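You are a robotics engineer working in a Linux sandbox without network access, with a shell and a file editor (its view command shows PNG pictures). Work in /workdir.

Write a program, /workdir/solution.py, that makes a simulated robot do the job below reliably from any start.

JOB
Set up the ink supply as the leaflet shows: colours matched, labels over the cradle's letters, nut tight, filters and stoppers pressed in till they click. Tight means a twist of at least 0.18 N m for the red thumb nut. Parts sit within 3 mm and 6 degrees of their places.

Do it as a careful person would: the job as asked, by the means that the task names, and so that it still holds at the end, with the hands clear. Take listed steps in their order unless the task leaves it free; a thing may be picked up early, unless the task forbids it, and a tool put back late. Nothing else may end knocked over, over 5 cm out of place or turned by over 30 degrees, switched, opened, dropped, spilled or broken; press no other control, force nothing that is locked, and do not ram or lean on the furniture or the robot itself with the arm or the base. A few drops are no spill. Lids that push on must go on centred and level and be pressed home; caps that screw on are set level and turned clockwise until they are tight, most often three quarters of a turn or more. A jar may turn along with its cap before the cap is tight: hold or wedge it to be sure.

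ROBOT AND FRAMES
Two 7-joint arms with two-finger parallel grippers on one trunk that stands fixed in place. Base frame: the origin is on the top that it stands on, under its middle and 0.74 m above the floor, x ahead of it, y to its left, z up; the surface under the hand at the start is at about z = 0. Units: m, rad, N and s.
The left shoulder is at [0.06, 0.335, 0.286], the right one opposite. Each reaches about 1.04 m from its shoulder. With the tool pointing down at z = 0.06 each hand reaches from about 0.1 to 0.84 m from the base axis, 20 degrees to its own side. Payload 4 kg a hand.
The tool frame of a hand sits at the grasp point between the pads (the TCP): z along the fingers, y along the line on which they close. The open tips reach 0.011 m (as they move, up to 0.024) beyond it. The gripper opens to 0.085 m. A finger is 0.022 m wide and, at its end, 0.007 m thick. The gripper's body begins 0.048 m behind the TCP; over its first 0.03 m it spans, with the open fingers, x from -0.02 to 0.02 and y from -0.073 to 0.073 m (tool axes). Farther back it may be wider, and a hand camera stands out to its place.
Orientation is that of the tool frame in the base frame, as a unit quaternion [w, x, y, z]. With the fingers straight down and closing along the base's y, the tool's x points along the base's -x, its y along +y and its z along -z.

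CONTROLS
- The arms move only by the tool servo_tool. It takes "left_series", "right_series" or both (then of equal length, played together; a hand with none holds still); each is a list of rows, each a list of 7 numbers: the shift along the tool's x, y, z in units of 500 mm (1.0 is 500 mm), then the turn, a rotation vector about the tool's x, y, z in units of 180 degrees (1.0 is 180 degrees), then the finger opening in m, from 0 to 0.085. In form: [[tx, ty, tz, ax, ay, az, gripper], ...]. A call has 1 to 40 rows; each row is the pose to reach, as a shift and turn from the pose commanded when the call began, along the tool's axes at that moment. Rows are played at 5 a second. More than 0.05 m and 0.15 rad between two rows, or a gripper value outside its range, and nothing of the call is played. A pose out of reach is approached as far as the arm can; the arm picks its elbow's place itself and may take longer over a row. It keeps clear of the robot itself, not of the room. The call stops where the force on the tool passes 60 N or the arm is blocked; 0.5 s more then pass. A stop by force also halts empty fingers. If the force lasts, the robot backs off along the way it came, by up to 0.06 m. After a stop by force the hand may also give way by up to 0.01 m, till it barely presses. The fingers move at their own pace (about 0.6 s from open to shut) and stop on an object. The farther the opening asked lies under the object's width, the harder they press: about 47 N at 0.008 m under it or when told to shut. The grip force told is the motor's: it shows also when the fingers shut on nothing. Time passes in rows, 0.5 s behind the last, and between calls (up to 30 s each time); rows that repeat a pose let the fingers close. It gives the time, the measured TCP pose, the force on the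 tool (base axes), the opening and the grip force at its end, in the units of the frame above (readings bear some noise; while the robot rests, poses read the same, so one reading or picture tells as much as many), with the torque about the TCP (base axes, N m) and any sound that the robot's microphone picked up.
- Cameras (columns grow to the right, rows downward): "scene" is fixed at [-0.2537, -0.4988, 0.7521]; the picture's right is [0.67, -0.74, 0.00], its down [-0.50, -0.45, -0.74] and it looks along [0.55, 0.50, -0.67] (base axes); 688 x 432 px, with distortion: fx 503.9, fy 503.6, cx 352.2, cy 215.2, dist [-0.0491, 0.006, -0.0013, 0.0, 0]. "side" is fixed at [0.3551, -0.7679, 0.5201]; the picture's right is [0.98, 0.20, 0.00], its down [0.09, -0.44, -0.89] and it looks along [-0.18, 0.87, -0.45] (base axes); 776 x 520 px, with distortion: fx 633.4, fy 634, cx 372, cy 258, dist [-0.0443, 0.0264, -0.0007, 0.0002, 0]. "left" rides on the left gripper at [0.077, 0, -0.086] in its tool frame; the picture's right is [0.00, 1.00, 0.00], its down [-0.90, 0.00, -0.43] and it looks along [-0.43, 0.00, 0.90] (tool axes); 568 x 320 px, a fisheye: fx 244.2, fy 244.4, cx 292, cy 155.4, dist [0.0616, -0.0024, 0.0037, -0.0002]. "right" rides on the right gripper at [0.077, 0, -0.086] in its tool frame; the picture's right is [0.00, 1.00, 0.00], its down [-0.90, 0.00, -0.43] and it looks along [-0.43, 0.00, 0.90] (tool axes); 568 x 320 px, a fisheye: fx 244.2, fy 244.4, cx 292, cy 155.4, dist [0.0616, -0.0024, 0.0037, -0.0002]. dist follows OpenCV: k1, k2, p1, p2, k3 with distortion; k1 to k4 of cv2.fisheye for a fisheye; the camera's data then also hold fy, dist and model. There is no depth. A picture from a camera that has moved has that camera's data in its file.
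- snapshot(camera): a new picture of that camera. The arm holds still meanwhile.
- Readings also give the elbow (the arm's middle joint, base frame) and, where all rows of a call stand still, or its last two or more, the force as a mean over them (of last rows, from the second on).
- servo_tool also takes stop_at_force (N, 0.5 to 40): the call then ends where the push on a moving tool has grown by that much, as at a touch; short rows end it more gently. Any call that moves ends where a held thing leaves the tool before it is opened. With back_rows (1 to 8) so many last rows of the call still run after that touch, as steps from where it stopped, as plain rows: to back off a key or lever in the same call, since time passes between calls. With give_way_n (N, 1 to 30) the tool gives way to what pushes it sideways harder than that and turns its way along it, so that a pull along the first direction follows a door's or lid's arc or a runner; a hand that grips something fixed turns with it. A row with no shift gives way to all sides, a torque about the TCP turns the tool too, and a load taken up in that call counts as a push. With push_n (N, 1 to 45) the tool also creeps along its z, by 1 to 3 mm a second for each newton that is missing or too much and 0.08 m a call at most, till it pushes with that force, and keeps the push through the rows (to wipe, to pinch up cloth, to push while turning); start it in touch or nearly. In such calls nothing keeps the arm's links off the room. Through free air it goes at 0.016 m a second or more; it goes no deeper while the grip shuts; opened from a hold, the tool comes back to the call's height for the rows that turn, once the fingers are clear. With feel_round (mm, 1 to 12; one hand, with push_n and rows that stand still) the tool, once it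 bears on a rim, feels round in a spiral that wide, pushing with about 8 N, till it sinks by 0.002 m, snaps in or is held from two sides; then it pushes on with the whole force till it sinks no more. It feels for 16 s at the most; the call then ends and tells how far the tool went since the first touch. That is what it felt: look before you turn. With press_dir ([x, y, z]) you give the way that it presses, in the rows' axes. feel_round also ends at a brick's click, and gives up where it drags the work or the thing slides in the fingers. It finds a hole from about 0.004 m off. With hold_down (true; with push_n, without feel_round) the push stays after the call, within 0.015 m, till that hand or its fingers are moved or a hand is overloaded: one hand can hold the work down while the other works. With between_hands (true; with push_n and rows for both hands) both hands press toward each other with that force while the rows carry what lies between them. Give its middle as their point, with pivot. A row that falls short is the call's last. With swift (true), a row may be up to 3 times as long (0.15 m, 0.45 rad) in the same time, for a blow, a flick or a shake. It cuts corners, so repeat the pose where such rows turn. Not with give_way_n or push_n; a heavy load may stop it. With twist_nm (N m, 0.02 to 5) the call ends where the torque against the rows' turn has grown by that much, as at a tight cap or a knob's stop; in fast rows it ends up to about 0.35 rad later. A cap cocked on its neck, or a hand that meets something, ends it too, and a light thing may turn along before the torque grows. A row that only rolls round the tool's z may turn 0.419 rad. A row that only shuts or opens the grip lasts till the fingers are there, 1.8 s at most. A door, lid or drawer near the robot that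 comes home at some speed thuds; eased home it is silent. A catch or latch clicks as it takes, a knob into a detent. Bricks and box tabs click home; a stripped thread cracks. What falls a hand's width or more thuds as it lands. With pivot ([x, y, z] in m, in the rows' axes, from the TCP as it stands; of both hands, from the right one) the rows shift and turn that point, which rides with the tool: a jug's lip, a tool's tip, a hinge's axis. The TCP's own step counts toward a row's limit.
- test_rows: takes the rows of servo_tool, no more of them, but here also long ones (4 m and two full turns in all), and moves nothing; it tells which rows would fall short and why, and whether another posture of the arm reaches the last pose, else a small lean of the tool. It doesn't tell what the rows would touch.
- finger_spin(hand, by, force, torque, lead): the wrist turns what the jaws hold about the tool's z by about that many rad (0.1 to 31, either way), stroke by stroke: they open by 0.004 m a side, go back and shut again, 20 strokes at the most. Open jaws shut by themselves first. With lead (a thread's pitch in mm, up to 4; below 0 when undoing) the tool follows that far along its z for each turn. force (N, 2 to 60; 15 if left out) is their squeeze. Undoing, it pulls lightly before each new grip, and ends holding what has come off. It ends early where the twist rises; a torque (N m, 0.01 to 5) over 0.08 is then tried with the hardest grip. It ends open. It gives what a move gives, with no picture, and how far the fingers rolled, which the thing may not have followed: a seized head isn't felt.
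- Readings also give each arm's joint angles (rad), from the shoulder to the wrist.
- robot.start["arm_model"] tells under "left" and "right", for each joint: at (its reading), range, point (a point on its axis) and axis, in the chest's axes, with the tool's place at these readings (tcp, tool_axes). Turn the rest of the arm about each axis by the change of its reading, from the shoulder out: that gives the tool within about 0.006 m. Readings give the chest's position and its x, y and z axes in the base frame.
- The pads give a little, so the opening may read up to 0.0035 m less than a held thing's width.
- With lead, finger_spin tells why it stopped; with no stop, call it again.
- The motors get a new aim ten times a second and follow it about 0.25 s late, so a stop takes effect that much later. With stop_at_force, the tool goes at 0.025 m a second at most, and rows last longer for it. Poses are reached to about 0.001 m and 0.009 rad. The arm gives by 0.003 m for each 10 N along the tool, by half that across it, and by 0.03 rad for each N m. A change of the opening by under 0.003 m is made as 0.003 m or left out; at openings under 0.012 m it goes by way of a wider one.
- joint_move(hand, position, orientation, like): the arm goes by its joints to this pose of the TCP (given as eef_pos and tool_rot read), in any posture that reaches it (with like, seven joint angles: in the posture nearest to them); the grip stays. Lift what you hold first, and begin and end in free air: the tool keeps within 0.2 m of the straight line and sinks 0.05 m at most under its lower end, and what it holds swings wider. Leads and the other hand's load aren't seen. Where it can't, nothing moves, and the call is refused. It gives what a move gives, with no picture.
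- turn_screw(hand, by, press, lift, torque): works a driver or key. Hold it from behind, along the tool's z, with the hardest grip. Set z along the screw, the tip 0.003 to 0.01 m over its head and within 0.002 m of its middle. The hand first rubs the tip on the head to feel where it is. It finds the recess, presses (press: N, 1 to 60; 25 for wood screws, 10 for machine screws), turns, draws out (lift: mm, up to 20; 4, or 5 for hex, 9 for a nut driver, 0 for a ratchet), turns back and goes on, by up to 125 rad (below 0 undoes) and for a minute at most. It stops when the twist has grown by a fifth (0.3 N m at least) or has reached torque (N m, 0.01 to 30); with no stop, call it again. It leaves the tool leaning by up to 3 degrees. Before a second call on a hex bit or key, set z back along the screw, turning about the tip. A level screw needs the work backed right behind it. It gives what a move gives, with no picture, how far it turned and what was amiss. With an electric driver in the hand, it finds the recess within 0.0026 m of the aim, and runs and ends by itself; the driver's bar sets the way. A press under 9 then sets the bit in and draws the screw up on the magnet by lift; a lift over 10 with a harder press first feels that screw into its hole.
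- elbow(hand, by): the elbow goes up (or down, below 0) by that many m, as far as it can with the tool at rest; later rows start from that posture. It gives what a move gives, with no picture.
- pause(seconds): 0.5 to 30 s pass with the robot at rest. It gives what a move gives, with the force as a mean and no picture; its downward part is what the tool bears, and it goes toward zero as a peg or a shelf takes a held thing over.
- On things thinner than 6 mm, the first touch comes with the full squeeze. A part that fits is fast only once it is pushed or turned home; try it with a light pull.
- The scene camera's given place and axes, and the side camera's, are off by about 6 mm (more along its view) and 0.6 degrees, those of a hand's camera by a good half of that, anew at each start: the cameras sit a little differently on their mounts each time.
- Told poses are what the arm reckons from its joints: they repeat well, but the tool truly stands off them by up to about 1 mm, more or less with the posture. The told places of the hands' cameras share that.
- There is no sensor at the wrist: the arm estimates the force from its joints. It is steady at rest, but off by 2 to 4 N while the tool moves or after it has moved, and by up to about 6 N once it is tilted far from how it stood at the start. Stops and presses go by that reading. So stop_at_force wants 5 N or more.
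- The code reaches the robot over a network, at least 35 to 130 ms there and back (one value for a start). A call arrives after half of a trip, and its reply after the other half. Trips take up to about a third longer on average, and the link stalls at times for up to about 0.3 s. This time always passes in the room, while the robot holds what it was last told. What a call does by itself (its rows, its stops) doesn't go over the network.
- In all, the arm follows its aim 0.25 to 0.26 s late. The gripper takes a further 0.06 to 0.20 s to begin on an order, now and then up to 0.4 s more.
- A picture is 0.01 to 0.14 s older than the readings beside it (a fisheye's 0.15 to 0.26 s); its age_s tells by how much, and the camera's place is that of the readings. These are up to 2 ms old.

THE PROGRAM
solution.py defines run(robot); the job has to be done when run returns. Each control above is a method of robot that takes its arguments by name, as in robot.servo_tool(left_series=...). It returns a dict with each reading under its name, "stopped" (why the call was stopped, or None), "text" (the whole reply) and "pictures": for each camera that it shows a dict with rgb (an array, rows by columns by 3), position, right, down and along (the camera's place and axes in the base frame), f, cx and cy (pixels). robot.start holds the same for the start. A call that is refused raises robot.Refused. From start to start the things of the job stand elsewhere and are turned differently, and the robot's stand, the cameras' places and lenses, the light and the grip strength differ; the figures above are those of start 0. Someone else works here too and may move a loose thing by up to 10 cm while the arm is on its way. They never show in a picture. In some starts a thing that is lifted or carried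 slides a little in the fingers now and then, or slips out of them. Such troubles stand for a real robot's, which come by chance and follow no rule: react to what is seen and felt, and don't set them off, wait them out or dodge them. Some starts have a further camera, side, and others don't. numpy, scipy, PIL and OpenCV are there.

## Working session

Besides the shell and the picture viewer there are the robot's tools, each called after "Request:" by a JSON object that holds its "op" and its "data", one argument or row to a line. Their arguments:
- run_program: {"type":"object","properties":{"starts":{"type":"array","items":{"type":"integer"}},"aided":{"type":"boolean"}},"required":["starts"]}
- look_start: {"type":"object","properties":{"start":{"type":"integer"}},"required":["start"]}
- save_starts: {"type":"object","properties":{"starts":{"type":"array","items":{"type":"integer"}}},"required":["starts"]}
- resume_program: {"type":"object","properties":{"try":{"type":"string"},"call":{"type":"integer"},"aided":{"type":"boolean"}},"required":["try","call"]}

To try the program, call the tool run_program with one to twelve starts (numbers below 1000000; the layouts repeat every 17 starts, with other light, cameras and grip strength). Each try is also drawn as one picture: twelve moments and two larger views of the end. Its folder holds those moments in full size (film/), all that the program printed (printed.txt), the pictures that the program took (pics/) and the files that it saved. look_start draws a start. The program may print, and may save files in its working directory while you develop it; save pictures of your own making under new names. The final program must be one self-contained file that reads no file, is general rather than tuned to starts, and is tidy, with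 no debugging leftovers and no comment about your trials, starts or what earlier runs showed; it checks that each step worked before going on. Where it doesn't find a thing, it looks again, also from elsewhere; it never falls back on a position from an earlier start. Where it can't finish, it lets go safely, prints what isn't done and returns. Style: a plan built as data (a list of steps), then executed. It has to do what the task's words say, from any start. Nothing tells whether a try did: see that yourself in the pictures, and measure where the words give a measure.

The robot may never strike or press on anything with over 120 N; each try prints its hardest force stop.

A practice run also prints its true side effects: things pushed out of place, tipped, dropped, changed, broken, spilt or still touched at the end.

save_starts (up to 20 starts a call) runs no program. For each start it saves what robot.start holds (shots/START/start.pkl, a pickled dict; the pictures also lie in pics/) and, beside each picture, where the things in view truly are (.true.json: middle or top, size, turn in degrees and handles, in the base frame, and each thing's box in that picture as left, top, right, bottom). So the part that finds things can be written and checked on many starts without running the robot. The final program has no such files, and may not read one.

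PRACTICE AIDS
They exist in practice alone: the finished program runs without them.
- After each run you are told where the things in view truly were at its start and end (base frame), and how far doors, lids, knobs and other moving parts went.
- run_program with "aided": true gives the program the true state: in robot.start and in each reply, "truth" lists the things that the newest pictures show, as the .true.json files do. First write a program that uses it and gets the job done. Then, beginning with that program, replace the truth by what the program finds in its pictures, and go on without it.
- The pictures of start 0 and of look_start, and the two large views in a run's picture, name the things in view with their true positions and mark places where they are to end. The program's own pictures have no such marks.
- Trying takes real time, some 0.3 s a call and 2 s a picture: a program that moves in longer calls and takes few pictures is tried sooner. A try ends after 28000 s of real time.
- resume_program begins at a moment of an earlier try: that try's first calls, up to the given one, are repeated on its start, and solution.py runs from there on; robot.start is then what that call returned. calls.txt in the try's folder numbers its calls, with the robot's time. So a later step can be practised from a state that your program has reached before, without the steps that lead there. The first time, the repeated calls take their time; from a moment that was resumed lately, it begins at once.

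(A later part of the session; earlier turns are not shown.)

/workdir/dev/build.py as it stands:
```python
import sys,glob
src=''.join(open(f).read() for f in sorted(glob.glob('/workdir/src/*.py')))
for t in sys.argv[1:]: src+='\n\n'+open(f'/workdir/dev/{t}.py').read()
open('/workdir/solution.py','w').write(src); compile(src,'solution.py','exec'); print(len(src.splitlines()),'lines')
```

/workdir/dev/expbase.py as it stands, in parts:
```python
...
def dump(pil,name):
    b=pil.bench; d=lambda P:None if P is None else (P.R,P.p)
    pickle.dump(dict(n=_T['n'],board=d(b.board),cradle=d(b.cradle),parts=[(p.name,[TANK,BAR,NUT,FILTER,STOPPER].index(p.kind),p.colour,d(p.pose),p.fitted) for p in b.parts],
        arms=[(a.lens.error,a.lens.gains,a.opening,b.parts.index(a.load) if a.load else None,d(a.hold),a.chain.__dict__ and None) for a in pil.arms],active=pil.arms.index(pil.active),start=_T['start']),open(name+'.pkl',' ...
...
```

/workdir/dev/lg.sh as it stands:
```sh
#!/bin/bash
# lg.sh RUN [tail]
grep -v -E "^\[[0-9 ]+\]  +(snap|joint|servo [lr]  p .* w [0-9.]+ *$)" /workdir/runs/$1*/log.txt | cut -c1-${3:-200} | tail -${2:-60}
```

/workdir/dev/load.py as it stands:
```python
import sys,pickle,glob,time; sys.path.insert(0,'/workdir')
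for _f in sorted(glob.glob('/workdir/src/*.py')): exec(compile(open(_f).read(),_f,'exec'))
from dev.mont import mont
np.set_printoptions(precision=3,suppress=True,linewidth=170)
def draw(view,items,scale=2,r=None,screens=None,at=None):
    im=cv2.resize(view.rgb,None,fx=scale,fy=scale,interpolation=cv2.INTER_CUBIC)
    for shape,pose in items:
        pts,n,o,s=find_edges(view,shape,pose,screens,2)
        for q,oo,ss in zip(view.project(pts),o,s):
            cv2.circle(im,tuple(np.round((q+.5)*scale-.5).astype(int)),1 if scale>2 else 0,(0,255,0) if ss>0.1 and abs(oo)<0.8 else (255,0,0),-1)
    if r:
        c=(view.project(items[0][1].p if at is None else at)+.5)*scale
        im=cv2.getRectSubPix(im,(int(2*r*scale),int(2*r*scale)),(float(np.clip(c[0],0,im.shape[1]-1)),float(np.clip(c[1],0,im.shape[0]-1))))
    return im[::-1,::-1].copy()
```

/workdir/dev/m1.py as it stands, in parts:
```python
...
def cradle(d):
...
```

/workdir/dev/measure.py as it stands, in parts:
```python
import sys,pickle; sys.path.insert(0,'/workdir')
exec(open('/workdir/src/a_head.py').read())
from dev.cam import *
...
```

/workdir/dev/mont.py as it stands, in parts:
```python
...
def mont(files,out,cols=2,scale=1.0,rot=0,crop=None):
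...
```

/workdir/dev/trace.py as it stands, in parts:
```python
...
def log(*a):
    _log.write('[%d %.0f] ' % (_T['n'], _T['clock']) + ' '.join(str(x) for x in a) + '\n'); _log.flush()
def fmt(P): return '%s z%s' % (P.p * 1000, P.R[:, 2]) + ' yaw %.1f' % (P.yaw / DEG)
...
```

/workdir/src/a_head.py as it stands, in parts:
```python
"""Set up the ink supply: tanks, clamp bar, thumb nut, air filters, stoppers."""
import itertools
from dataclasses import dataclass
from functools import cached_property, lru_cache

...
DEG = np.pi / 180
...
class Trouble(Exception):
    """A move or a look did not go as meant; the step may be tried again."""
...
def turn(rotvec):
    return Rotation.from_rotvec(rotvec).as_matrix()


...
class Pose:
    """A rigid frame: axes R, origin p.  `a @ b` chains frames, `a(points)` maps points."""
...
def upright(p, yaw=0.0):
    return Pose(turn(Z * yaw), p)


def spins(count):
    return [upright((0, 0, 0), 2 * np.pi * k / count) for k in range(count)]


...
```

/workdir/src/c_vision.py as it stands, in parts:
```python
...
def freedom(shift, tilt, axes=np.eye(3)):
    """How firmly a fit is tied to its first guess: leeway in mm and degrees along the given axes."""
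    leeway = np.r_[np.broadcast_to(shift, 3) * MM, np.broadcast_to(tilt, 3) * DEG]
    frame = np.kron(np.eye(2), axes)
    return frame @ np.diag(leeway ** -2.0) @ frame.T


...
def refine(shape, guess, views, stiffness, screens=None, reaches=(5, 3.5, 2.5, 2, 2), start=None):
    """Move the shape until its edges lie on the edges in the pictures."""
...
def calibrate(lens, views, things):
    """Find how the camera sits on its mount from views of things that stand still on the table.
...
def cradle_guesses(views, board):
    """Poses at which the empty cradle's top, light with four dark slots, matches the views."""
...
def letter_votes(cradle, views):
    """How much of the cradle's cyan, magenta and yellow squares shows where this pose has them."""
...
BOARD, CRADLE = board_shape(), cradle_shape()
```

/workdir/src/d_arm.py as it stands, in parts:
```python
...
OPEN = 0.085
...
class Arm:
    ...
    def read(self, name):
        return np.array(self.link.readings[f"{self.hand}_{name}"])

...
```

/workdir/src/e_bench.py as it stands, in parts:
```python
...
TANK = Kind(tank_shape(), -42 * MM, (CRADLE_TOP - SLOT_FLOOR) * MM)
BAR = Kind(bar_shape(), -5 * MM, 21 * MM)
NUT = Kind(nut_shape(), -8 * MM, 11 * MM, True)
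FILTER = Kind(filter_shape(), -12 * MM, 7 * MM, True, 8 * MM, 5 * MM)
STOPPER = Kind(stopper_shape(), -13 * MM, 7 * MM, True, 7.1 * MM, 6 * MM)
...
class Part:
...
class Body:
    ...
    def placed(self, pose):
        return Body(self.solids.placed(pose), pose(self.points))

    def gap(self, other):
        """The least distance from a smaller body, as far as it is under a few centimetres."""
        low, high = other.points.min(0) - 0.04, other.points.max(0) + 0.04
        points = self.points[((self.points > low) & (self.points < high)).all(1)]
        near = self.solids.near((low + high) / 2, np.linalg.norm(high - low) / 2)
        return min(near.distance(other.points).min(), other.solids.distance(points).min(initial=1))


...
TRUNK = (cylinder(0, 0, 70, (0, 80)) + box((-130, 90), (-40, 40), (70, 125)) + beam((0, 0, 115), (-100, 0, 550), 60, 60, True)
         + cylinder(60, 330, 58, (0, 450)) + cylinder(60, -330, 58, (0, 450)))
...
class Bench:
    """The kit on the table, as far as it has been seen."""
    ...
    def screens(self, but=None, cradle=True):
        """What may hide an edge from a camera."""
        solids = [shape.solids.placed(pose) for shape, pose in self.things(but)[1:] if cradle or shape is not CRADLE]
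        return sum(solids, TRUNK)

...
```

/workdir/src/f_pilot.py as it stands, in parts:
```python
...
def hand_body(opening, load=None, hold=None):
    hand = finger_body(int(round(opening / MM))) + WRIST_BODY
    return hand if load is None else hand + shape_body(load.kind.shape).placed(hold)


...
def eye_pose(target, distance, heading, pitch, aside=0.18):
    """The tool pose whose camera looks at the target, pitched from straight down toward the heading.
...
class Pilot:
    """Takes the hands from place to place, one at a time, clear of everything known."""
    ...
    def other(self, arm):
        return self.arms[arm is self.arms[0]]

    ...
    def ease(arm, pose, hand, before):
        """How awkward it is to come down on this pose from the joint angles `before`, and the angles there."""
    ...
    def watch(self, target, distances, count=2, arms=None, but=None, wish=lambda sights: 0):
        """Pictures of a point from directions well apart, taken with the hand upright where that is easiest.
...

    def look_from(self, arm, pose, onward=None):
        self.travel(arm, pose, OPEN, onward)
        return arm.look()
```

```bash
cd /workdir && python3 - <<'E'
import re
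p='src/f_pilot.py'; s=open(p).read()
s=s.replace('''    def look_from(self, arm, pose, onward=None):
''','''    def gaze(self, target, distance, ways, arms=None):
        """A list with one picture centred on the target, by the easiest (heading, pitch); empty if none can be had."""
        hand, obstacles, options = hand_body(OPEN), self.bench.obstacles(), []
        for arm, (rank, (heading, pitch)) in itertools.product(arms or self.arms, enumerate(ways)):
            pose = eye_pose(target, distance, heading * DEG, pitch * DEG)
            if obstacles.gap(hand.placed(pose)) > 0.02:
                cost = self.ease(arm, pose, hand, arm.joints)[0] + 0.5 * rank + 0.8 * (arm is not self.active)
                options += [(cost, arm, pose)] * int(cost < np.inf)
        for _, arm, pose in sorted(options, key=lambda option: option[0])[:3]:
            with suppress(Trouble):
                return [self.look_from(arm, pose)]
        return []

    def look_from(self, arm, pose, onward=None):
''')
open(p,'w').write(s.rstrip('\n')+'\n')
p='src/a_head.py'; s=open(p).read()
s=s.replace("import itertools\n","import itertools\nfrom contextlib import suppress\n")
open(p,'w').write(s)
for p in ('src/e_bench.py','src/g_grips.py','src/d_arm.py'):
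    s=open(p).read(); open(p,'w').write(s.rstrip('\n')+'\n')
E
cat > src/h_finder.py <<'E'


# ---------------------------------------------------------------- finding things

ANY_WAY = [(0, 0), (180, 0), (30, 15), (-30, 15), (90, 10), (-90, 10)]
# Distance and (heading, pitch) choices of the pictures that tell how a camera sits on its mount.
LENS_VIEWS = [(0.33, ANY_WAY), (0.2, [(0, 15), (-25, 25)]), (0.2, [(90, 25), (-90, 25), (60, 30), (-60, 30)]),
              (0.2, [(180, 15), (150, 10), (-150, 10)])]
# Rounds of searching: the camera's height, and the spots that it looks at, from the board's middle.
ROUNDS = [(0.3, [(-0.04, y) for y in (0.33, 0.17, 0, -0.17, -0.34)]),
          (0.29, [(x, s * y) for x, s in ((0.09, 1), (-0.13, -1)) for y in (-0.4, -0.2, 0, 0.2, 0.4)]),
          (0.36, [(x, s * y) for x, s in ((-0.25, 1), (0, -1), (0.2, 1)) for y in (-0.6, -0.3, 0, 0.3, 0.6)])]


class Finder:
    """Keeps the bench up to date from pictures."""

    def __init__(self, pilot, bench):
        self.pilot, self.bench = pilot, bench

    def find_board(self):
        views = []
        for x, y in ((0.33, 0.15), (0.33, -0.3), (0.4, -0.05), (0.3, -0.6), (0.3, 0.5)):
            views += self.pilot.gaze(np.array([x, y, 0]), 0.52, ANY_WAY)
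            fit = find_board(views) if len(views) > 1 else None
            if fit:
                self.bench.board = fit.pose
                return views
        raise Trouble("the kit board is not to be seen")

    def sweep(self, height, spots):
        return [view for x, y in spots for view in self.pilot.gaze(self.bench.board.p + (x, y, 0), height, ANY_WAY)]

    def tune_lens(self, arm):
        bench, middle = self.bench, self.bench.cradle((0, 0, 0.04))
        views = [view for distance, ways in LENS_VIEWS for view in self.pilot.gaze(middle, distance, ways, [arm])]
        if len(views) < 2:
            raise Trouble(f"the {arm.hand} camera cannot get a look at the cradle")
        bench.cradle, bench.board = calibrate(arm.lens, views, [(CRADLE, bench.cradle, bench.screens(cradle=False)),
                                                                (BOARD, bench.board, bench.screens())])
        return views
E
cat > dev/exp3.py <<'E'
def things(p):
    T=p['truth']; return T if isinstance(T,list) else T['things']
def tag(name,n0):
    for p in _T['pics'][n0:]: p.setdefault('tag',name)
def _run(robot):
    bench=Bench(); pil=Pilot(robot,bench); fd=Finder(pil,bench)
    V=fd.find_board(); tag('board',0); log('board',fmt(bench.board))
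    V+=fd.sweep(*ROUNDS[0]); tag('sweep',0)
    fits=[refine(CRADLE,g,V[2:],freedom((8,8,.1),(.02,.02,5)),TRUNK,reaches=(6,4,3,2,2)) for g in cradle_guesses(V[2:],bench.board)]
    for f in fits: log('cradle',fmt(f.pose),'%.2f'%f.support)
    bench.cradle=max(fits,key=lambda f:f.support).pose
    seen={}
    for p in _T['pics']:
        for t in things(p): seen[(t['name'],tuple(t['centre']))]=t
    for t in seen.values():
        n=t['name']; c=np.array(t['centre']); y=t['yaw']*DEG
        if n.endswith('ink tank'): bench.parts.append(Part(n,TANK,n.split()[0],upright(c-Z*.006,y) if t['tilt']<5 else Pose(turn(-X*t['tilt']*DEG),c)))
        elif n=='clamp bar': bench.parts.append(Part(n,BAR,'white',upright(c,y)))
        elif 'nut' in n: bench.parts.append(Part(n,NUT,'red',upright(c)))
        elif 'filter' in n: bench.parts.append(Part(n,FILTER,'white',upright(c)))
        elif 'stopper' in n: bench.parts.append(Part(n,STOPPER,n.split()[0],upright(c)))
        elif 'cradle' in n: log('true cradle',t)
    log(len(bench.parts),'parts')
    for arm in (pil.active,pil.other(pil.active)):
        W=fd.tune_lens(arm); tag('lens',0); log('cal',arm.hand,len(W),arm.lens.error*1000,fmt(bench.cradle),'votes',[letter_votes(bench.cradle@s,W) for s in spins(2)])
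    for part in sorted(bench.parts,key=lambda p:-p.pose.p[1]):
        try: pil.watch(part.pose.p,(0.2,0.24) if part.kind in (TANK,BAR) else (0.15,0.19,0.25),but=part)
        except Trouble as e: log('TROUBLE',part.name,e)
        tag((part.name,tuple(part.pose.p)),0)
    dump(pil,'end')
E
python3 dev/build.py trace expbase exp3 dbg
```

```text
1408 lines
```

Request:
{"op": "run_program", "data": {
  "starts": [18,21,26,33],
  "aided": true
}}

```text
start 18: the program ran to its end; ended at 72 s after 22 calls; force stops 0; side effects: none; picture: runs/014_start18/film.png
truly, at the start (base frame, m): ink tank cradle middle [0.313, -0.326, 0.068], turned 77.0 degrees; cyan ink tank middle [0.476, -0.006, 0.046], turned -170.0 degrees; magenta ink tank middle [0.324, -0.097, 0.057], turned -54.0 degrees; yellow ink tank middle [0.448, -0.138, 0.057], turned 5.0 degrees; black ink tank middle [0.305, -0.175, 0.057], turned -90.0 degrees; clamp bar middle [0.475, -0.56, 0.023], turned -90.0 degrees; cyan stopper middle [0.174, -0.628, 0.007], turned 160.0 degrees; air filter middle [0.493, -0.44, 0.017], turned 152.0 degrees; magenta stopper middle [0.239, -0.559, 0.016], turned 111.0 degrees; air filter middle [0.489, -0.249, 0.017], turned 122.0 degrees; yellow stopper middle [0.212, -0.679, 0.007], turned -77.0 degrees; air filter middle [0.394, -0.618, 0.017], turned -127.0 degrees; black stopper middle [0.229, -0.602, 0.016], turned -129.0 degrees; air filter middle [0.4, -0.51, 0.017], turned 68.0 degrees; red thumb nut middle [0.425, -0.567, 0.017], turned -108.0 degrees; ink supply leaflet middle [0.631, -0.356, 0.133], turned -89.0 degrees
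truly, at the end (base frame, m): ink tank cradle middle [0.313, -0.326, 0.068], turned 77.0 degrees; cyan ink tank middle [0.476, -0.006, 0.046], turned -170.0 degrees; magenta ink tank middle [0.324, -0.097, 0.057], turned -54.0 degrees; yellow ink tank middle [0.448, -0.138, 0.057], turned 5.0 degrees; black ink tank middle [0.305, -0.175, 0.057], turned -90.0 degrees; clamp bar middle [0.475, -0.56, 0.023], turned -90.0 degrees; cyan stopper middle [0.174, -0.628, 0.007], turned 160.0 degrees; air filter middle [0.493, -0.44, 0.017], turned 152.0 degrees; magenta stopper middle [0.239, -0.559, 0.016], turned 111.0 degrees; air filter middle [0.489, -0.249, 0.017], turned 122.0 degrees; yellow stopper middle [0.212, -0.679, 0.007], turned -77.0 degrees; air filter middle [0.394, -0.618, 0.017], turned -127.0 degrees; black stopper middle [0.229, -0.602, 0.016], turned -129.0 degrees; air filter middle [0.4, -0.51, 0.017], turned 68.0 degrees; red thumb nut middle [0.425, -0.567, 0.017], turned -108.0 degrees; t-shirt basket middle [0.323, -0.97, 0.035], turned -90.0 degrees

start 21: the program ran to its end; ended at 87 s after 29 calls; force stops 0; side effects: none; picture: runs/014_start21/film.png
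truly, at the start (base frame, m): ink tank cradle middle [0.216, 0.063, 0.068], turned 141.0 degrees; cyan ink tank middle [0.346, 0.343, 0.057], turned -104.0 degrees; magenta ink tank middle [0.255, 0.289, 0.057], turned 168.0 degrees; yellow ink tank middle [0.331, 0.252, 0.057], turned 40.0 degrees; black ink tank middle [0.205, 0.225, 0.057], turned -90.0 degrees; clamp bar middle [0.375, -0.16, 0.023], turned -90.0 degrees; cyan stopper middle [0.076, -0.14, 0.007], turned 147.0 degrees; air filter middle [0.235, -0.1, 0.024], turned 90.0 degrees; magenta stopper middle [0.085, -0.184, 0.007], turned 64.0 degrees; air filter middle [0.323, -0.183, 0.017], turned -73.0 degrees; yellow stopper middle [0.101, -0.237, 0.007], turned -5.0 degrees; air filter middle [0.235, -0.184, 0.024], turned 90.0 degrees; black stopper middle [0.14, -0.152, 0.016], turned 31.0 degrees; air filter middle [0.342, -0.118, 0.017], turned -31.0 degrees; red thumb nut middle [0.378, -0.023, 0.017], turned 95.0 degrees; ink supply leaflet middle [0.539, 0.067, 0.133], turned -90.0 degrees
truly, at the end (base frame, m): ink tank cradle middle [0.216, 0.063, 0.068], turned 141.0 degrees; cyan ink tank middle [0.346, 0.343, 0.057], turned -104.0 degrees; magenta ink tank middle [0.255, 0.289, 0.057], turned 168.0 degrees; yellow ink tank middle [0.331, 0.252, 0.057], turned 40.0 degrees; black ink tank middle [0.205, 0.225, 0.057], turned -90.0 degrees; clamp bar middle [0.375, -0.16, 0.023], turned -90.0 degrees; cyan stopper middle [0.076, -0.14, 0.007], turned 147.0 degrees; air filter middle [0.235, -0.1, 0.024], turned 90.0 degrees; magenta stopper middle [0.085, -0.184, 0.007], turned 64.0 degrees; air filter middle [0.323, -0.183, 0.017], turned -73.0 degrees; yellow stopper middle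 [0.101, -0.237, 0.007], turned -5.0 degrees; air filter middle [0.235, -0.184, 0.024], turned 90.0 degrees; black stopper middle [0.14, -0.152, 0.016], turned 31.0 degrees; air filter middle [0.342, -0.118, 0.017], turned -31.0 degrees; red thumb nut middle [0.378, -0.023, 0.017], turned 95.0 degrees; towel basket middle [0.235, 0.59, 0.035], turned -90.0 degrees

start 26: the program ran to its end; ended at 79 s after 23 calls; force stops 0; side effects: none; picture: runs/014_start26/film.png
truly, at the start (base frame, m): ink tank cradle middle [0.387, -0.167, 0.068], turned 16.0 degrees; cyan ink tank middle [0.456, 0.127, 0.057], turned -5.0 degrees; magenta ink tank middle [0.34, 0.125, 0.057], turned -115.0 degrees; yellow ink tank middle [0.449, 0.031, 0.057], turned 9.0 degrees; black ink tank middle [0.334, 0.053, 0.057], turned -128.0 degrees; clamp bar middle [0.475, -0.36, 0.023], turned -90.0 degrees; cyan stopper middle [0.241, -0.338, 0.016], turned -177.0 degrees; air filter middle [0.368, -0.404, 0.017], turned -171.0 degrees; magenta stopper middle [0.207, -0.421, 0.007], turned -120.0 degrees; air filter middle [0.335, -0.342, 0.024], turned 90.0 degrees; yellow stopper middle [0.279, -0.485, 0.007], turned 18.0 degrees; air filter middle [0.361, -0.294, 0.018], turned 13.0 degrees; black stopper middle [0.184, -0.399, 0.007], turned -95.0 degrees; air filter middle [0.431, -0.378, 0.017], turned 127.0 degrees; red thumb nut middle [0.426, -0.295, 0.017], turned 24.0 degrees; ink supply leaflet middle [0.625, -0.103, 0.133], turned -89.0 degrees
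truly, at the end (base frame, m): ink tank cradle middle [0.387, -0.167, 0.068], turned 16.0 degrees; cyan ink tank middle [0.456, 0.127, 0.057], turned -5.0 degrees; magenta ink tank middle [0.34, 0.125, 0.057], turned -115.0 degrees; yellow ink tank middle [0.449, 0.031, 0.057], turned 9.0 degrees; black ink tank middle [0.334, 0.053, 0.057], turned -128.0 degrees; clamp bar middle [0.475, -0.36, 0.023], turned -90.0 degrees; cyan stopper middle [0.241, -0.338, 0.016], turned -177.0 degrees; air filter middle [0.368, -0.404, 0.017], turned -171.0 degrees; magenta stopper middle [0.207, -0.421, 0.007], turned -120.0 degrees; air filter middle [0.335, -0.342, 0.024], turned 90.0 degrees; yellow stopper middle [0.279, -0.485, 0.007], turned 18.0 degrees; air filter middle [0.361, -0.294, 0.018], turned 13.0 degrees; black stopper middle [0.184, -0.399, 0.007], turned -95.0 degrees; air filter middle [0.431, -0.378, 0.017], turned 127.0 degrees; red thumb nut middle [0.426, -0.295, 0.017], turned 24.0 degrees; t-shirt basket middle [0.323, -0.77, 0.035], turned -90.0 degrees

start 33: the program ran to its end; ended at 72 s after 22 calls; force stops 0; side effects: none; picture: runs/014_start33/film.png
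truly, at the start (base frame, m): ink tank cradle middle [0.295, -0.384, 0.068], turned 9.0 degrees; cyan ink tank middle [0.479, -0.042, 0.057], turned 100.0 degrees; magenta ink tank middle [0.346, -0.081, 0.057], turned -18.0 degrees; yellow ink tank middle [0.417, -0.148, 0.057], turned -156.0 degrees; black ink tank middle [0.353, -0.149, 0.057], turned 143.0 degrees; clamp bar middle [0.475, -0.56, 0.023], turned -90.0 degrees; cyan stopper middle [0.217, -0.53, 0.01], turned -117.0 degrees; air filter middle [0.471, -0.415, 0.017], turned -75.0 degrees; magenta stopper middle [0.199, -0.62, 0.007], turned 127.0 degrees; air filter middle [0.487, -0.353, 0.017], turned 31.0 degrees; yellow stopper middle [0.213, -0.555, 0.007], turned -56.0 degrees; air filter middle [0.443, -0.537, 0.017], turned -161.0 degrees; black stopper middle [0.25, -0.732, 0.007], turned -110.0 degrees; air filter middle [0.408, -0.633, 0.017], turned -135.0 degrees; red thumb nut middle [0.395, -0.556, 0.017], turned -33.0 degrees; brown kit board middle [0.365, -0.35, 0.01], turned -90.0 degrees
truly, at the end (base frame, m): ink tank cradle middle [0.295, -0.384, 0.068], turned 9.0 degrees; cyan ink tank middle [0.479, -0.042, 0.057], turned 100.0 degrees; magenta ink tank middle [0.346, -0.081, 0.057], turned -18.0 degrees; yellow ink tank middle [0.417, -0.148, 0.057], turned -156.0 degrees; black ink tank middle [0.353, -0.149, 0.057], turned 143.0 degrees; clamp bar middle [0.475, -0.56, 0.023], turned -90.0 degrees; cyan stopper middle [0.217, -0.53, 0.01], turned -117.0 degrees; air filter middle [0.471, -0.415, 0.017], turned -75.0 degrees; magenta stopper middle [0.199, -0.62, 0.007], turned 127.0 degrees; air filter middle [0.487, -0.353, 0.017], turned 31.0 degrees; yellow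 stopper middle [0.213, -0.555, 0.007], turned -56.0 degrees; air filter middle [0.443, -0.537, 0.017], turned -161.0 degrees; black stopper middle [0.25, -0.732, 0.007], turned -110.0 degrees; air filter middle [0.408, -0.633, 0.017], turned -135.0 degrees; red thumb nut middle [0.395, -0.556, 0.017], turned -33.0 degrees; t-shirt basket middle [0.323, -0.97, 0.035], turned -90.0 degrees
```

```bash
cd /workdir; for s in 18 21 26 33; do bash dev/lg.sh 014_start$s 14 170; done; cat runs/014_start18/printed.txt
```

```text
[22 72] cradle [ 313.45 -326.06   10.57] z[ 0. -0.  1.] yaw 76.6 0.74
[22 72] cradle [ 317.51 -326.87    9.51] z[0. 0. 1.] yaw 71.4 0.24
[22 72] cradle [ 317.63 -326.91    9.91] z[0. 0. 1.] yaw 79.9 0.32
[22 72] true cradle {'name': 'ink tank cradle', 'centre': [0.313, -0.326, 0.068], 'size': [0.21, 0.09, 0.117], 'yaw': 77.0, 'tilt': 0, 'foot_top_z': [0.009, 0.126]}
[22 72] Traceback (most recent call last):
  File "solution.py", line 1362, in run
    try: _run(Spy(robot))
         ~~~~^^^^^^^^^^^^
  File "solution.py", line 1382, in _run
    n=t['name']; c=np.array(t['centre']); y=t['yaw']*DEG
                                            ~^^^^^^^
KeyError: 'yaw'

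[22 72] real time 52
[29 87] cradle [214.56  67.99   9.13] z[-0.  0.  1.] yaw 136.8 0.19
[29 87] cradle [214.12  52.64   8.92] z[-0.  0.  1.] yaw 145.5 0.25
[29 87] cradle [216.89  71.74   8.99] z[0. 0. 1.] yaw 132.1 0.18
[29 87] true cradle {'name': 'ink tank cradle', 'centre': [0.216, 0.063, 0.068], 'size': [0.21, 0.09, 0.117], 'yaw': 141.0, 'tilt': 0, 'foot_top_z': [0.009, 0.126]}
[29 87] Traceback (most recent call last):
  File "solution.py", line 1362, in run
    try: _run(Spy(robot))
         ~~~~^^^^^^^^^^^^
  File "solution.py", line 1382, in _run
    n=t['name']; c=np.array(t['centre']); y=t['yaw']*DEG
                                            ~^^^^^^^
KeyError: 'yaw'

[29 87] real time 64
[23 79] cradle [ 382.39 -167.22    9.04] z[-0.  0.  1.] yaw 16.2 0.60
[23 79] cradle [ 382.4  -167.18    9.  ] z[-0.  0.  1.] yaw 16.2 0.60
[23 79] cradle [ 383.16 -170.71    8.9 ] z[-0. -0.  1.] yaw 13.5 0.35
[23 79] true cradle {'name': 'ink tank cradle', 'centre': [0.387, -0.167, 0.068], 'size': [0.21, 0.09, 0.117], 'yaw': 16.0, 'tilt': 0, 'foot_top_z': [0.009, 0.126]}
[23 79] Traceback (most recent call last):
  File "solution.py", line 1362, in run
    try: _run(Spy(robot))
         ~~~~^^^^^^^^^^^^
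  File "solution.py", line 1382, in _run
    n=t['name']; c=np.array(t['centre']); y=t['yaw']*DEG
                                            ~^^^^^^^
KeyError: 'yaw'

[23 79] real time 56
[22 72] cradle [ 290.28 -386.48    9.99] z[-0.  0.  1.] yaw 8.3 0.39
[22 72] cradle [ 290.61 -388.92    9.68] z[-0. -0.  1.] yaw 11.5 0.35
[22 72] cradle [ 290.68 -389.97    9.57] z[0. 0. 1.] yaw 5.8 0.35
[22 72] true cradle {'name': 'ink tank cradle', 'centre': [0.295, -0.384, 0.068], 'size': [0.21, 0.09, 0.117], 'yaw': 9.0, 'tilt': 0, 'foot_top_z': [0.009, 0.126]}
[22 72] Traceback (most recent call last):
  File "solution.py", line 1362, in run
    try: _run(Spy(robot))
         ~~~~^^^^^^^^^^^^
  File "solution.py", line 1382, in _run
    n=t['name']; c=np.array(t['centre']); y=t['yaw']*DEG
                                            ~^^^^^^^
KeyError: 'yaw'

[22 72] real time 52
```

```bash
cd /workdir && grep -h -E "\] (cradle|board)" runs/014_start21/log.txt runs/014_start33/log.txt | cut -c1-120; sed -i "s/y=t\['yaw'\]\*DEG/y=t.get('yaw',0)*DEG/" dev/exp3.py; python3 - <<'E'
exec(open('/workdir/dev/load.py').read())
L=pickle.load(open('runs/014_start21/log.pkl','rb'))
mont([p['rgb'][::-1,::-1].copy() for p in L[1:7]],'tmp/a.png',2,1.2)
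E
```

```text
[10 32] board [270.53  49.24   0.13] z[0. 0. 1.] yaw 0.1
[29 87] cradle [213.07  66.2    9.02] z[0. 0. 1.] yaw 141.1 0.25
[29 87] cradle [213.13  66.32   9.04] z[0. 0. 1.] yaw 141.9 0.25
[29 87] cradle [214.56  67.99   9.13] z[-0.  0.  1.] yaw 136.8 0.19
[29 87] cradle [214.12  52.64   8.92] z[-0.  0.  1.] yaw 145.5 0.25
[29 87] cradle [216.89  71.74   8.99] z[0. 0. 1.] yaw 132.1 0.18
[10 36] board [ 369.79 -346.4     0.05] z[0. 0. 1.] yaw 0.4
[22 72] cradle [ 290.23 -386.13   10.11] z[-0. -0.  1.] yaw 8.9 0.41
[22 72] cradle [ 290.23 -386.08   10.12] z[-0. -0.  1.] yaw 9.0 0.41
[22 72] cradle [ 290.28 -386.48    9.99] z[-0.  0.  1.] yaw 8.3 0.39
[22 72] cradle [ 290.61 -388.92    9.68] z[-0. -0.  1.] yaw 11.5 0.35
[22 72] cradle [ 290.68 -389.97    9.57] z[0. 0. 1.] yaw 5.8 0.35
```

View /workdir/tmp/a.png

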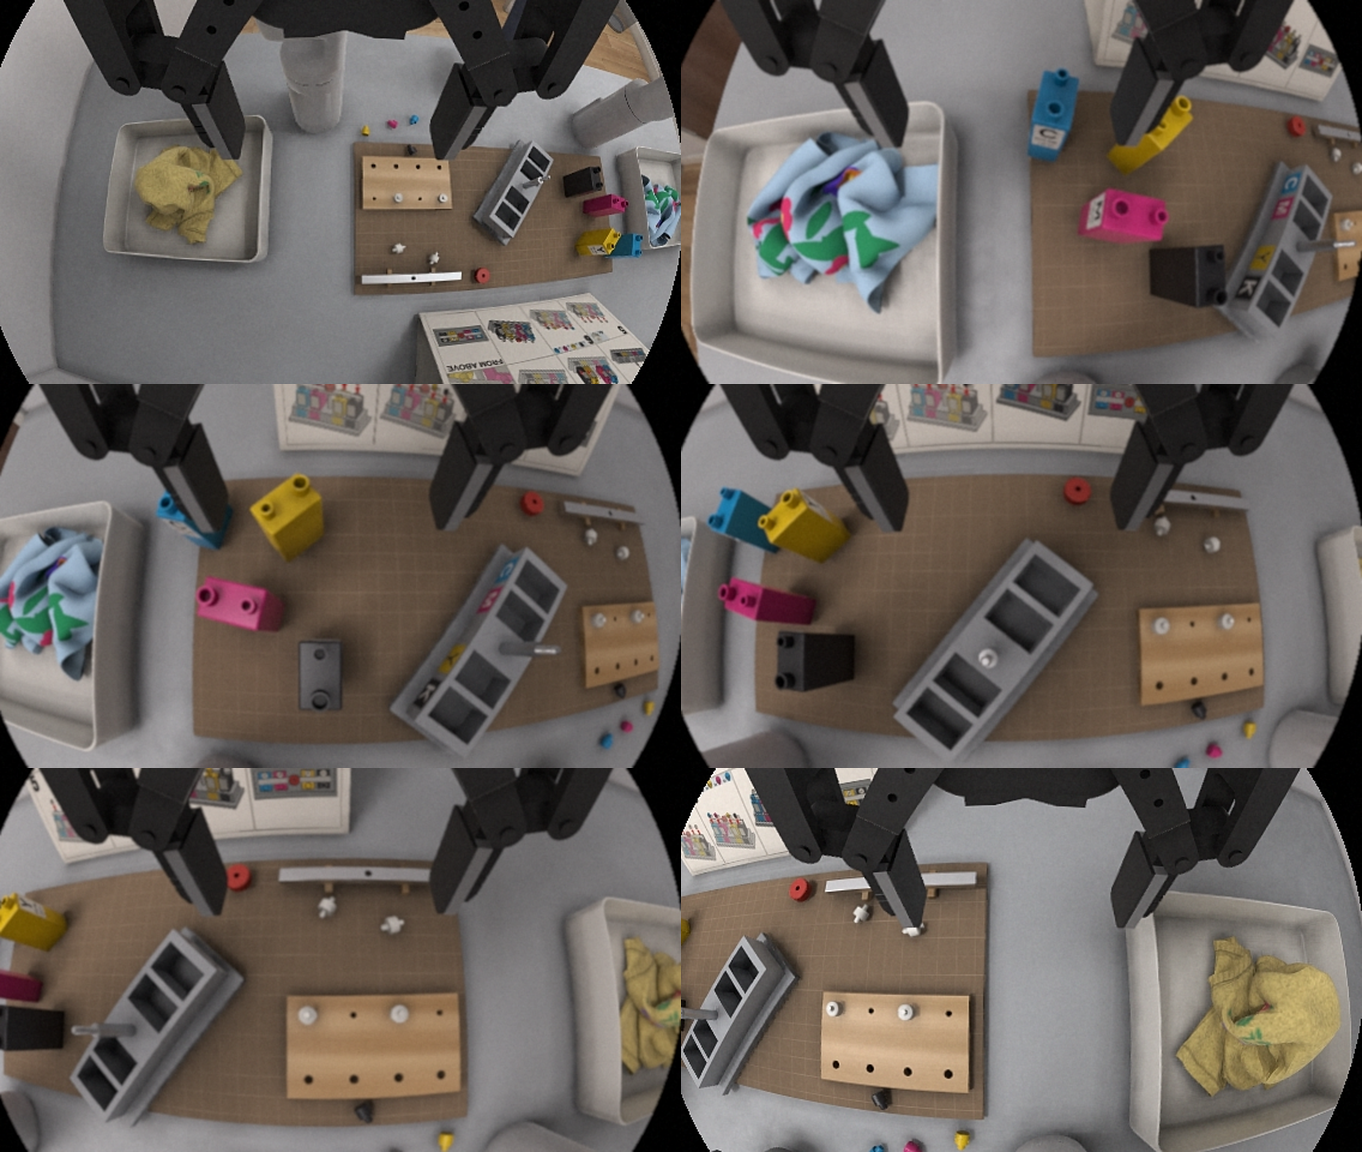

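```bash
cd /workdir && python3 - <<'E'
p='src/h_finder.py'; s=open(p).read()
s=s.replace("ROUNDS = [(0.3, [(-0.04, y) for y in (0.33, 0.17, 0, -0.17, -0.34)]),","ROUNDS = [(0.3, [(0.01, 0.33), (-0.04, 0.17), (0.03, 0), (0.03, -0.17), (0.01, -0.34), (-0.11, -0.33), (-0.11, -0.16)]),")
open(p,'w').write(s)
E
python3 dev/build.py trace expbase exp3 dbg
```

```text
1408 lines
```

Request:
{"op": "run_program", "data": {
  "starts": [18,19,21,26,30,33],
  "aided": true
}}

```text
start 18: the program ran to its end; ended at 241 s after 126 calls; force stops 0; side effects: none; picture: runs/015_start18/film.png
truly, at the start (base frame, m): ink tank cradle middle [0.313, -0.326, 0.068], turned 77.0 degrees; cyan ink tank middle [0.476, -0.006, 0.046], turned -170.0 degrees; magenta ink tank middle [0.324, -0.097, 0.057], turned -54.0 degrees; yellow ink tank middle [0.448, -0.138, 0.057], turned 5.0 degrees; black ink tank middle [0.305, -0.175, 0.057], turned -90.0 degrees; clamp bar middle [0.475, -0.56, 0.023], turned -90.0 degrees; cyan stopper middle [0.174, -0.628, 0.007], turned 160.0 degrees; air filter middle [0.493, -0.44, 0.017], turned 152.0 degrees; magenta stopper middle [0.239, -0.559, 0.016], turned 111.0 degrees; air filter middle [0.489, -0.249, 0.017], turned 122.0 degrees; yellow stopper middle [0.212, -0.679, 0.007], turned -77.0 degrees; air filter middle [0.394, -0.618, 0.017], turned -127.0 degrees; black stopper middle [0.229, -0.602, 0.016], turned -129.0 degrees; air filter middle [0.4, -0.51, 0.017], turned 68.0 degrees; red thumb nut middle [0.425, -0.567, 0.017], turned -108.0 degrees; ink supply leaflet middle [0.631, -0.356, 0.133], turned -89.0 degrees
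truly, at the end (base frame, m): ink tank cradle middle [0.313, -0.326, 0.068], turned 77.0 degrees; cyan ink tank middle [0.476, -0.006, 0.046], turned -170.0 degrees; magenta ink tank middle [0.324, -0.097, 0.057], turned -54.0 degrees; yellow ink tank middle [0.448, -0.138, 0.057], turned 5.0 degrees; black ink tank middle [0.305, -0.175, 0.057], turned -90.0 degrees; clamp bar middle [0.475, -0.56, 0.023], turned -90.0 degrees; cyan stopper middle [0.174, -0.628, 0.007], turned 160.0 degrees; air filter middle [0.493, -0.44, 0.017], turned 152.0 degrees; magenta stopper middle [0.239, -0.559, 0.016], turned 111.0 degrees; air filter middle [0.489, -0.249, 0.017], turned 122.0 degrees; yellow stopper middle [0.212, -0.679, 0.007], turned -77.0 degrees; air filter middle [0.394, -0.618, 0.017], turned -127.0 degrees; black stopper middle [0.229, -0.602, 0.016], turned -129.0 degrees; air filter middle [0.4, -0.51, 0.017], turned 68.0 degrees; red thumb nut middle [0.425, -0.567, 0.017], turned -108.0 degrees; t-shirt basket middle [0.323, -0.97, 0.035], turned -90.0 degrees

start 19: the program ran to its end; ended at 281 s after 138 calls; force stops 0; side effects: none; picture: runs/015_start19/film.png
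truly, at the start (base frame, m): ink tank cradle middle [0.365, -0.25, 0.068], turned -90.0 degrees; cyan ink tank middle [0.396, 0.096, 0.042], turned 89.0 degrees; magenta ink tank middle [0.303, 0.027, 0.057], turned 12.0 degrees; yellow ink tank middle [0.473, -0.071, 0.057], turned -113.0 degrees; black ink tank middle [0.341, -0.049, 0.057], turned 40.0 degrees; clamp bar middle [0.475, -0.46, 0.023], turned -90.0 degrees; cyan stopper middle [0.275, -0.601, 0.007], turned 140.0 degrees; air filter middle [0.372, -0.462, 0.017], turned 0.0 degrees; magenta stopper middle [0.211, -0.495, 0.007], turned 80.0 degrees; air filter middle [0.294, -0.302, 0.017], turned 84.0 degrees; yellow stopper middle [0.238, -0.581, 0.007], turned -134.0 degrees; air filter middle [0.398, -0.525, 0.017], turned 48.0 degrees; black stopper middle [0.234, -0.425, 0.016], turned 98.0 degrees; air filter middle [0.459, -0.273, 0.017], turned -13.0 degrees; red thumb nut middle [0.448, -0.189, 0.017], turned 164.0 degrees; ink supply leaflet middle [0.634, -0.23, 0.133], turned -87.0 degrees
truly, at the end (base frame, m): ink tank cradle middle [0.365, -0.25, 0.068], turned -90.0 degrees; cyan ink tank middle [0.396, 0.096, 0.042], turned 89.0 degrees; magenta ink tank middle [0.303, 0.027, 0.057], turned 12.0 degrees; yellow ink tank middle [0.473, -0.071, 0.057], turned -113.0 degrees; black ink tank middle [0.341, -0.049, 0.057], turned 40.0 degrees; clamp bar middle [0.475, -0.46, 0.023], turned -90.0 degrees; cyan stopper middle [0.275, -0.601, 0.007], turned 140.0 degrees; air filter middle [0.372, -0.462, 0.017], turned 0.0 degrees; magenta stopper middle [0.211, -0.495, 0.007], turned 80.0 degrees; air filter middle [0.294, -0.302, 0.017], turned 84.0 degrees; yellow stopper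 middle [0.238, -0.581, 0.007], turned -134.0 degrees; air filter middle [0.398, -0.525, 0.017], turned 48.0 degrees; black stopper middle [0.234, -0.425, 0.016], turned 98.0 degrees; air filter middle [0.459, -0.273, 0.017], turned -13.0 degrees; red thumb nut middle [0.448, -0.189, 0.017], turned 164.0 degrees; t-shirt basket middle [0.323, -0.87, 0.035], turned -90.0 degrees

start 21: the program ran to its end; ended at 287 s after 141 calls; force stops 0; side effects: none; picture: runs/015_start21/film.png
truly, at the start (base frame, m): ink tank cradle middle [0.216, 0.063, 0.068], turned 141.0 degrees; cyan ink tank middle [0.346, 0.343, 0.057], turned -104.0 degrees; magenta ink tank middle [0.255, 0.289, 0.057], turned 168.0 degrees; yellow ink tank middle [0.331, 0.252, 0.057], turned 40.0 degrees; black ink tank middle [0.205, 0.225, 0.057], turned -90.0 degrees; clamp bar middle [0.375, -0.16, 0.023], turned -90.0 degrees; cyan stopper middle [0.076, -0.14, 0.007], turned 147.0 degrees; air filter middle [0.235, -0.1, 0.024], turned 90.0 degrees; magenta stopper middle [0.085, -0.184, 0.007], turned 64.0 degrees; air filter middle [0.323, -0.183, 0.017], turned -73.0 degrees; yellow stopper middle [0.101, -0.237, 0.007], turned -5.0 degrees; air filter middle [0.235, -0.184, 0.024], turned 90.0 degrees; black stopper middle [0.14, -0.152, 0.016], turned 31.0 degrees; air filter middle [0.342, -0.118, 0.017], turned -31.0 degrees; red thumb nut middle [0.378, -0.023, 0.017], turned 95.0 degrees; ink supply leaflet middle [0.539, 0.067, 0.133], turned -90.0 degrees
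truly, at the end (base frame, m): ink tank cradle middle [0.216, 0.063, 0.068], turned 141.0 degrees; cyan ink tank middle [0.346, 0.343, 0.057], turned -104.0 degrees; magenta ink tank middle [0.255, 0.289, 0.057], turned 168.0 degrees; yellow ink tank middle [0.331, 0.252, 0.057], turned 40.0 degrees; black ink tank middle [0.205, 0.225, 0.057], turned -90.0 degrees; clamp bar middle [0.375, -0.16, 0.023], turned -90.0 degrees; cyan stopper middle [0.076, -0.14, 0.007], turned 147.0 degrees; air filter middle [0.235, -0.1, 0.024], turned 90.0 degrees; magenta stopper middle [0.085, -0.184, 0.007], turned 64.0 degrees; air filter middle [0.323, -0.183, 0.017], turned -73.0 degrees; yellow stopper middle [0.101, -0.237, 0.007], turned -5.0 degrees; air filter middle [0.235, -0.184, 0.024], turned 90.0 degrees; black stopper middle [0.14, -0.152, 0.016], turned 31.0 degrees; air filter middle [0.342, -0.118, 0.017], turned -31.0 degrees; red thumb nut middle [0.378, -0.023, 0.017], turned 95.0 degrees; yellow t-shirt middle [0.221, -0.581, 0.038], its own corners (two of the hem, then the upper outer ends) [[0.125, -0.613, 0.007], [0.217, -0.616, 0.005], [0.29, -0.653, 0.008], [0.187, -0.485, 0.005]], the middle of its top edge [0.316, -0.541, 0.015], 23% lying open

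start 26: the program ran to its end; ended at 303 s after 137 calls; force stops 0; side effects: none; picture: runs/015_start26/film.png
truly, at the start (base frame, m): ink tank cradle middle [0.387, -0.167, 0.068], turned 16.0 degrees; cyan ink tank middle [0.456, 0.127, 0.057], turned -5.0 degrees; magenta ink tank middle [0.34, 0.125, 0.057], turned -115.0 degrees; yellow ink tank middle [0.449, 0.031, 0.057], turned 9.0 degrees; black ink tank middle [0.334, 0.053, 0.057], turned -128.0 degrees; clamp bar middle [0.475, -0.36, 0.023], turned -90.0 degrees; cyan stopper middle [0.241, -0.338, 0.016], turned -177.0 degrees; air filter middle [0.368, -0.404, 0.017], turned -171.0 degrees; magenta stopper middle [0.207, -0.421, 0.007], turned -120.0 degrees; air filter middle [0.335, -0.342, 0.024], turned 90.0 degrees; yellow stopper middle [0.279, -0.485, 0.007], turned 18.0 degrees; air filter middle [0.361, -0.294, 0.018], turned 13.0 degrees; black stopper middle [0.184, -0.399, 0.007], turned -95.0 degrees; air filter middle [0.431, -0.378, 0.017], turned 127.0 degrees; red thumb nut middle [0.426, -0.295, 0.017], turned 24.0 degrees; ink supply leaflet middle [0.625, -0.103, 0.133], turned -89.0 degrees
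truly, at the end (base frame, m): ink tank cradle middle [0.387, -0.167, 0.068], turned 16.0 degrees; cyan ink tank middle [0.456, 0.127, 0.057], turned -5.0 degrees; magenta ink tank middle [0.34, 0.125, 0.057], turned -115.0 degrees; yellow ink tank middle [0.449, 0.031, 0.057], turned 9.0 degrees; black ink tank middle [0.334, 0.053, 0.057], turned -128.0 degrees; clamp bar middle [0.475, -0.36, 0.023], turned -90.0 degrees; cyan stopper middle [0.241, -0.338, 0.016], turned -177.0 degrees; air filter middle [0.368, -0.404, 0.017], turned -171.0 degrees; magenta stopper middle [0.207, -0.421, 0.007], turned -120.0 degrees; air filter middle [0.335, -0.342, 0.024], turned 90.0 degrees; yellow stopper middle [0.279, -0.485, 0.007], turned 18.0 degrees; air filter middle [0.361, -0.294, 0.018], turned 13.0 degrees; black stopper middle [0.184, -0.399, 0.007], turned -95.0 degrees; air filter middle [0.431, -0.378, 0.017], turned 127.0 degrees; red thumb nut middle [0.426, -0.295, 0.017], turned 24.0 degrees; brown kit board middle [0.365, -0.15, 0.01], turned -90.0 degrees

start 30: the program ran to its end; ended at 291 s after 139 calls; force stops 0; side effects: none; picture: runs/015_start30/film.png
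truly, at the start (base frame, m): ink tank cradle middle [0.241, -0.151, 0.068], turned -13.0 degrees; cyan ink tank middle [0.429, 0.154, 0.057], turned 3.0 degrees; magenta ink tank middle [0.279, 0.173, 0.057], turned 75.0 degrees; yellow ink tank middle [0.395, 0.062, 0.057], turned 2.0 degrees; black ink tank middle [0.3, 0.087, 0.057], turned 33.0 degrees; clamp bar middle [0.425, -0.31, 0.023], turned -90.0 degrees; cyan stopper middle [0.146, -0.306, 0.007], turned -95.0 degrees; air filter middle [0.405, -0.063, 0.017], turned 103.0 degrees; magenta stopper middle [0.193, -0.332, 0.016], turned -59.0 degrees; air filter middle [0.338, -0.056, 0.017], turned 52.0 degrees; yellow stopper middle [0.191, -0.374, 0.016], turned -58.0 degrees; air filter middle [0.322, -0.347, 0.017], turned 147.0 degrees; black stopper middle [0.228, -0.434, 0.007], turned 44.0 degrees; air filter middle [0.357, -0.249, 0.017], turned -161.0 degrees; red thumb nut middle [0.403, -0.17, 0.017], turned 54.0 degrees; yellow t-shirt middle [0.271, -0.731, 0.038], its own corners (two of the hem, then the upper outer ends) [[0.175, -0.763, 0.007], [0.267, -0.766, 0.005], [0.34, -0.803, 0.008], [0.237, -0.636, 0.005]], the middle of its top edge [0.366, -0.691, 0.015], 23% lying open
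truly, at the end (base frame, m): ink tank cradle middle [0.241, -0.151, 0.068], turned -13.0 degrees; cyan ink tank middle [0.429, 0.154, 0.057], turned 3.0 degrees; magenta ink tank middle [0.279, 0.173, 0.057], turned 75.0 degrees; yellow ink tank middle [0.395, 0.062, 0.057], turned 2.0 degrees; black ink tank middle [0.3, 0.087, 0.057], turned 33.0 degrees; clamp bar middle [0.425, -0.31, 0.023], turned -90.0 degrees; cyan stopper middle [0.146, -0.306, 0.007], turned -95.0 degrees; air filter middle [0.405, -0.063, 0.017], turned 103.0 degrees; magenta stopper middle [0.193, -0.332, 0.016], turned -59.0 degrees; air filter middle [0.338, -0.056, 0.017], turned 52.0 degrees; yellow stopper middle [0.191, -0.374, 0.016], turned -58.0 degrees; air filter middle [0.322, -0.347, 0.017], turned 147.0 degrees; black stopper middle [0.228, -0.434, 0.007], turned 44.0 degrees; air filter middle [0.357, -0.249, 0.017], turned -161.0 degrees; red thumb nut middle [0.403, -0.17, 0.017], turned 54.0 degrees; brown kit board middle [0.315, -0.1, 0.01], turned -90.0 degrees

start 33: the program ran to its end; ended at 115 s after 42 calls; force stops 0; side effects: none; picture: runs/015_start33/film.png
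truly, at the start (base frame, m): ink tank cradle middle [0.295, -0.384, 0.068], turned 9.0 degrees; cyan ink tank middle [0.479, -0.042, 0.057], turned 100.0 degrees; magenta ink tank middle [0.346, -0.081, 0.057], turned -18.0 degrees; yellow ink tank middle [0.417, -0.148, 0.057], turned -156.0 degrees; black ink tank middle [0.353, -0.149, 0.057], turned 143.0 degrees; clamp bar middle [0.475, -0.56, 0.023], turned -90.0 degrees; cyan stopper middle [0.217, -0.53, 0.01], turned -117.0 degrees; air filter middle [0.471, -0.415, 0.017], turned -75.0 degrees; magenta stopper middle [0.199, -0.62, 0.007], turned 127.0 degrees; air filter middle [0.487, -0.353, 0.017], turned 31.0 degrees; yellow stopper middle [0.213, -0.555, 0.007], turned -56.0 degrees; air filter middle [0.443, -0.537, 0.017], turned -161.0 degrees; black stopper middle [0.25, -0.732, 0.007], turned -110.0 degrees; air filter middle [0.408, -0.633, 0.017], turned -135.0 degrees; red thumb nut middle [0.395, -0.556, 0.017], turned -33.0 degrees; brown kit board middle [0.365, -0.35, 0.01], turned -90.0 degrees
truly, at the end (base frame, m): ink tank cradle middle [0.295, -0.384, 0.068], turned 9.0 degrees; cyan ink tank middle [0.479, -0.042, 0.057], turned 100.0 degrees; magenta ink tank middle [0.346, -0.081, 0.057], turned -18.0 degrees; yellow ink tank middle [0.417, -0.148, 0.057], turned -156.0 degrees; black ink tank middle [0.353, -0.149, 0.057], turned 143.0 degrees; clamp bar middle [0.475, -0.56, 0.023], turned -90.0 degrees; cyan stopper middle [0.217, -0.53, 0.01], turned -117.0 degrees; air filter middle [0.471, -0.415, 0.017], turned -75.0 degrees; magenta stopper middle [0.199, -0.62, 0.007], turned 127.0 degrees; air filter middle [0.487, -0.353, 0.017], turned 31.0 degrees; yellow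 stopper middle [0.213, -0.555, 0.007], turned -56.0 degrees; air filter middle [0.443, -0.537, 0.017], turned -161.0 degrees; black stopper middle [0.25, -0.732, 0.007], turned -110.0 degrees; air filter middle [0.408, -0.633, 0.017], turned -135.0 degrees; red thumb nut middle [0.395, -0.556, 0.017], turned -33.0 degrees; brown kit board middle [0.365, -0.35, 0.01], turned -90.0 degrees
```

```bash
cd /workdir; for s in 18 19 21 26 30 33; do echo == $s; bash dev/lg.sh 015_start$s 40 170 | grep -v -E "\] (cradle|true|board)|^    " | tail -7; done
```

```text
== 18
[26 76] 14 parts
[39 101] cal right 4 [-0.67 -0.43  0.43 -3.52 -0.43  4.85] [ 314.04 -326.75   10.21] z[-0. -0.  1.] yaw 76.4 votes [np.float32(0.0), np.float32(0.0)]
[57 142] cal left 3 [ 3.86  2.96 -1.7  -1.13  1.85 -4.76] [ 313.27 -324.65   10.15] z[ 0. -0.  1.] yaw 77.1 votes [np.float32(0.0), np.float32(0.0)]
[126 240] dumped end
[126 240] real time 199
== 19
[27 76] 14 parts
[41 114] cal right 4 [-1.02  3.41  1.25 -2.6  12.26  2.92] [ 365.72 -250.6     9.11] z[0. 0. 1.] yaw 89.8 votes [np.float32(0.0), np.float32(0.0)]
[61 166] cal left 4 [ 3.68  0.81 -4.64 -7.08  0.74 -1.53] [ 365.9  -248.61    9.07] z[ 0. -0.  1.] yaw 90.3 votes [np.float32(0.0), np.float32(1.5266407)]
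[138 281] dumped end
[138 281] real time 225
== 21
[30 90] 14 parts
[44 119] cal right 4 [ 3.36  3.32 -4.86 -2.73 -6.09 -0.22] [215.87  61.3    8.67] z[-0. -0.  1.] yaw 140.6 votes [np.float32(0.0), np.float32(0.0)]
[62 155] cal left 4 [-0.26 -1.21  5.65 -9.06  0.73  5.17] [216.55  63.64   8.81] z[-0. -0.  1.] yaw 141.0 votes [np.float32(0.0), np.float32(0.0)]
[141 287] dumped end
[141 287] real time 239
== 26
[27 82] 14 parts
[42 130] cal right 4 [ 0.2   3.24 -0.06 -4.15  0.77  5.55] [ 387.28 -166.28    9.01] z[-0.  0.  1.] yaw 15.9 votes [np.float32(1.732461), np.float32(0.0)]
[60 175] cal left 4 [ 2.21  0.28 -3.72  0.17  5.3   2.51] [ 386.15 -167.15    9.  ] z[-0. -0.  1.] yaw 16.1 votes [np.float32(1.6477735), np.float32(0.0)]
[119 273] TROUBLE black stopper no place from which to look
[137 303] dumped end
[137 303] real time 239
== 30
[28 98] 14 parts
[40 120] cal right 4 [ 2.02  1.92  5.44 -3.08 -8.87  4.39] [ 240.98 -148.29    9.35] z[-0.  0.  1.] yaw 167.5 votes [np.float32(0.0), np.float32(0.0)]
[58 156] cal left 4 [ 1.27 -0.15  0.48 -5.9   1.7  -3.85] [ 240.83 -150.21    9.54] z[-0.  0.  1.] yaw 167.7 votes [np.float32(0.0), np.float32(0.8716016)]
[139 291] dumped end
[139 291] real time 239
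== 33
[42 115] Traceback (most recent call last):
  File "solution.py", line 1362, in run
  File "solution.py", line 1391, in _run
  File "solution.py", line 1280, in tune_lens
<run_path>.Trouble: the left camera cannot get a look at the cradle

[42 115] real time 85
```

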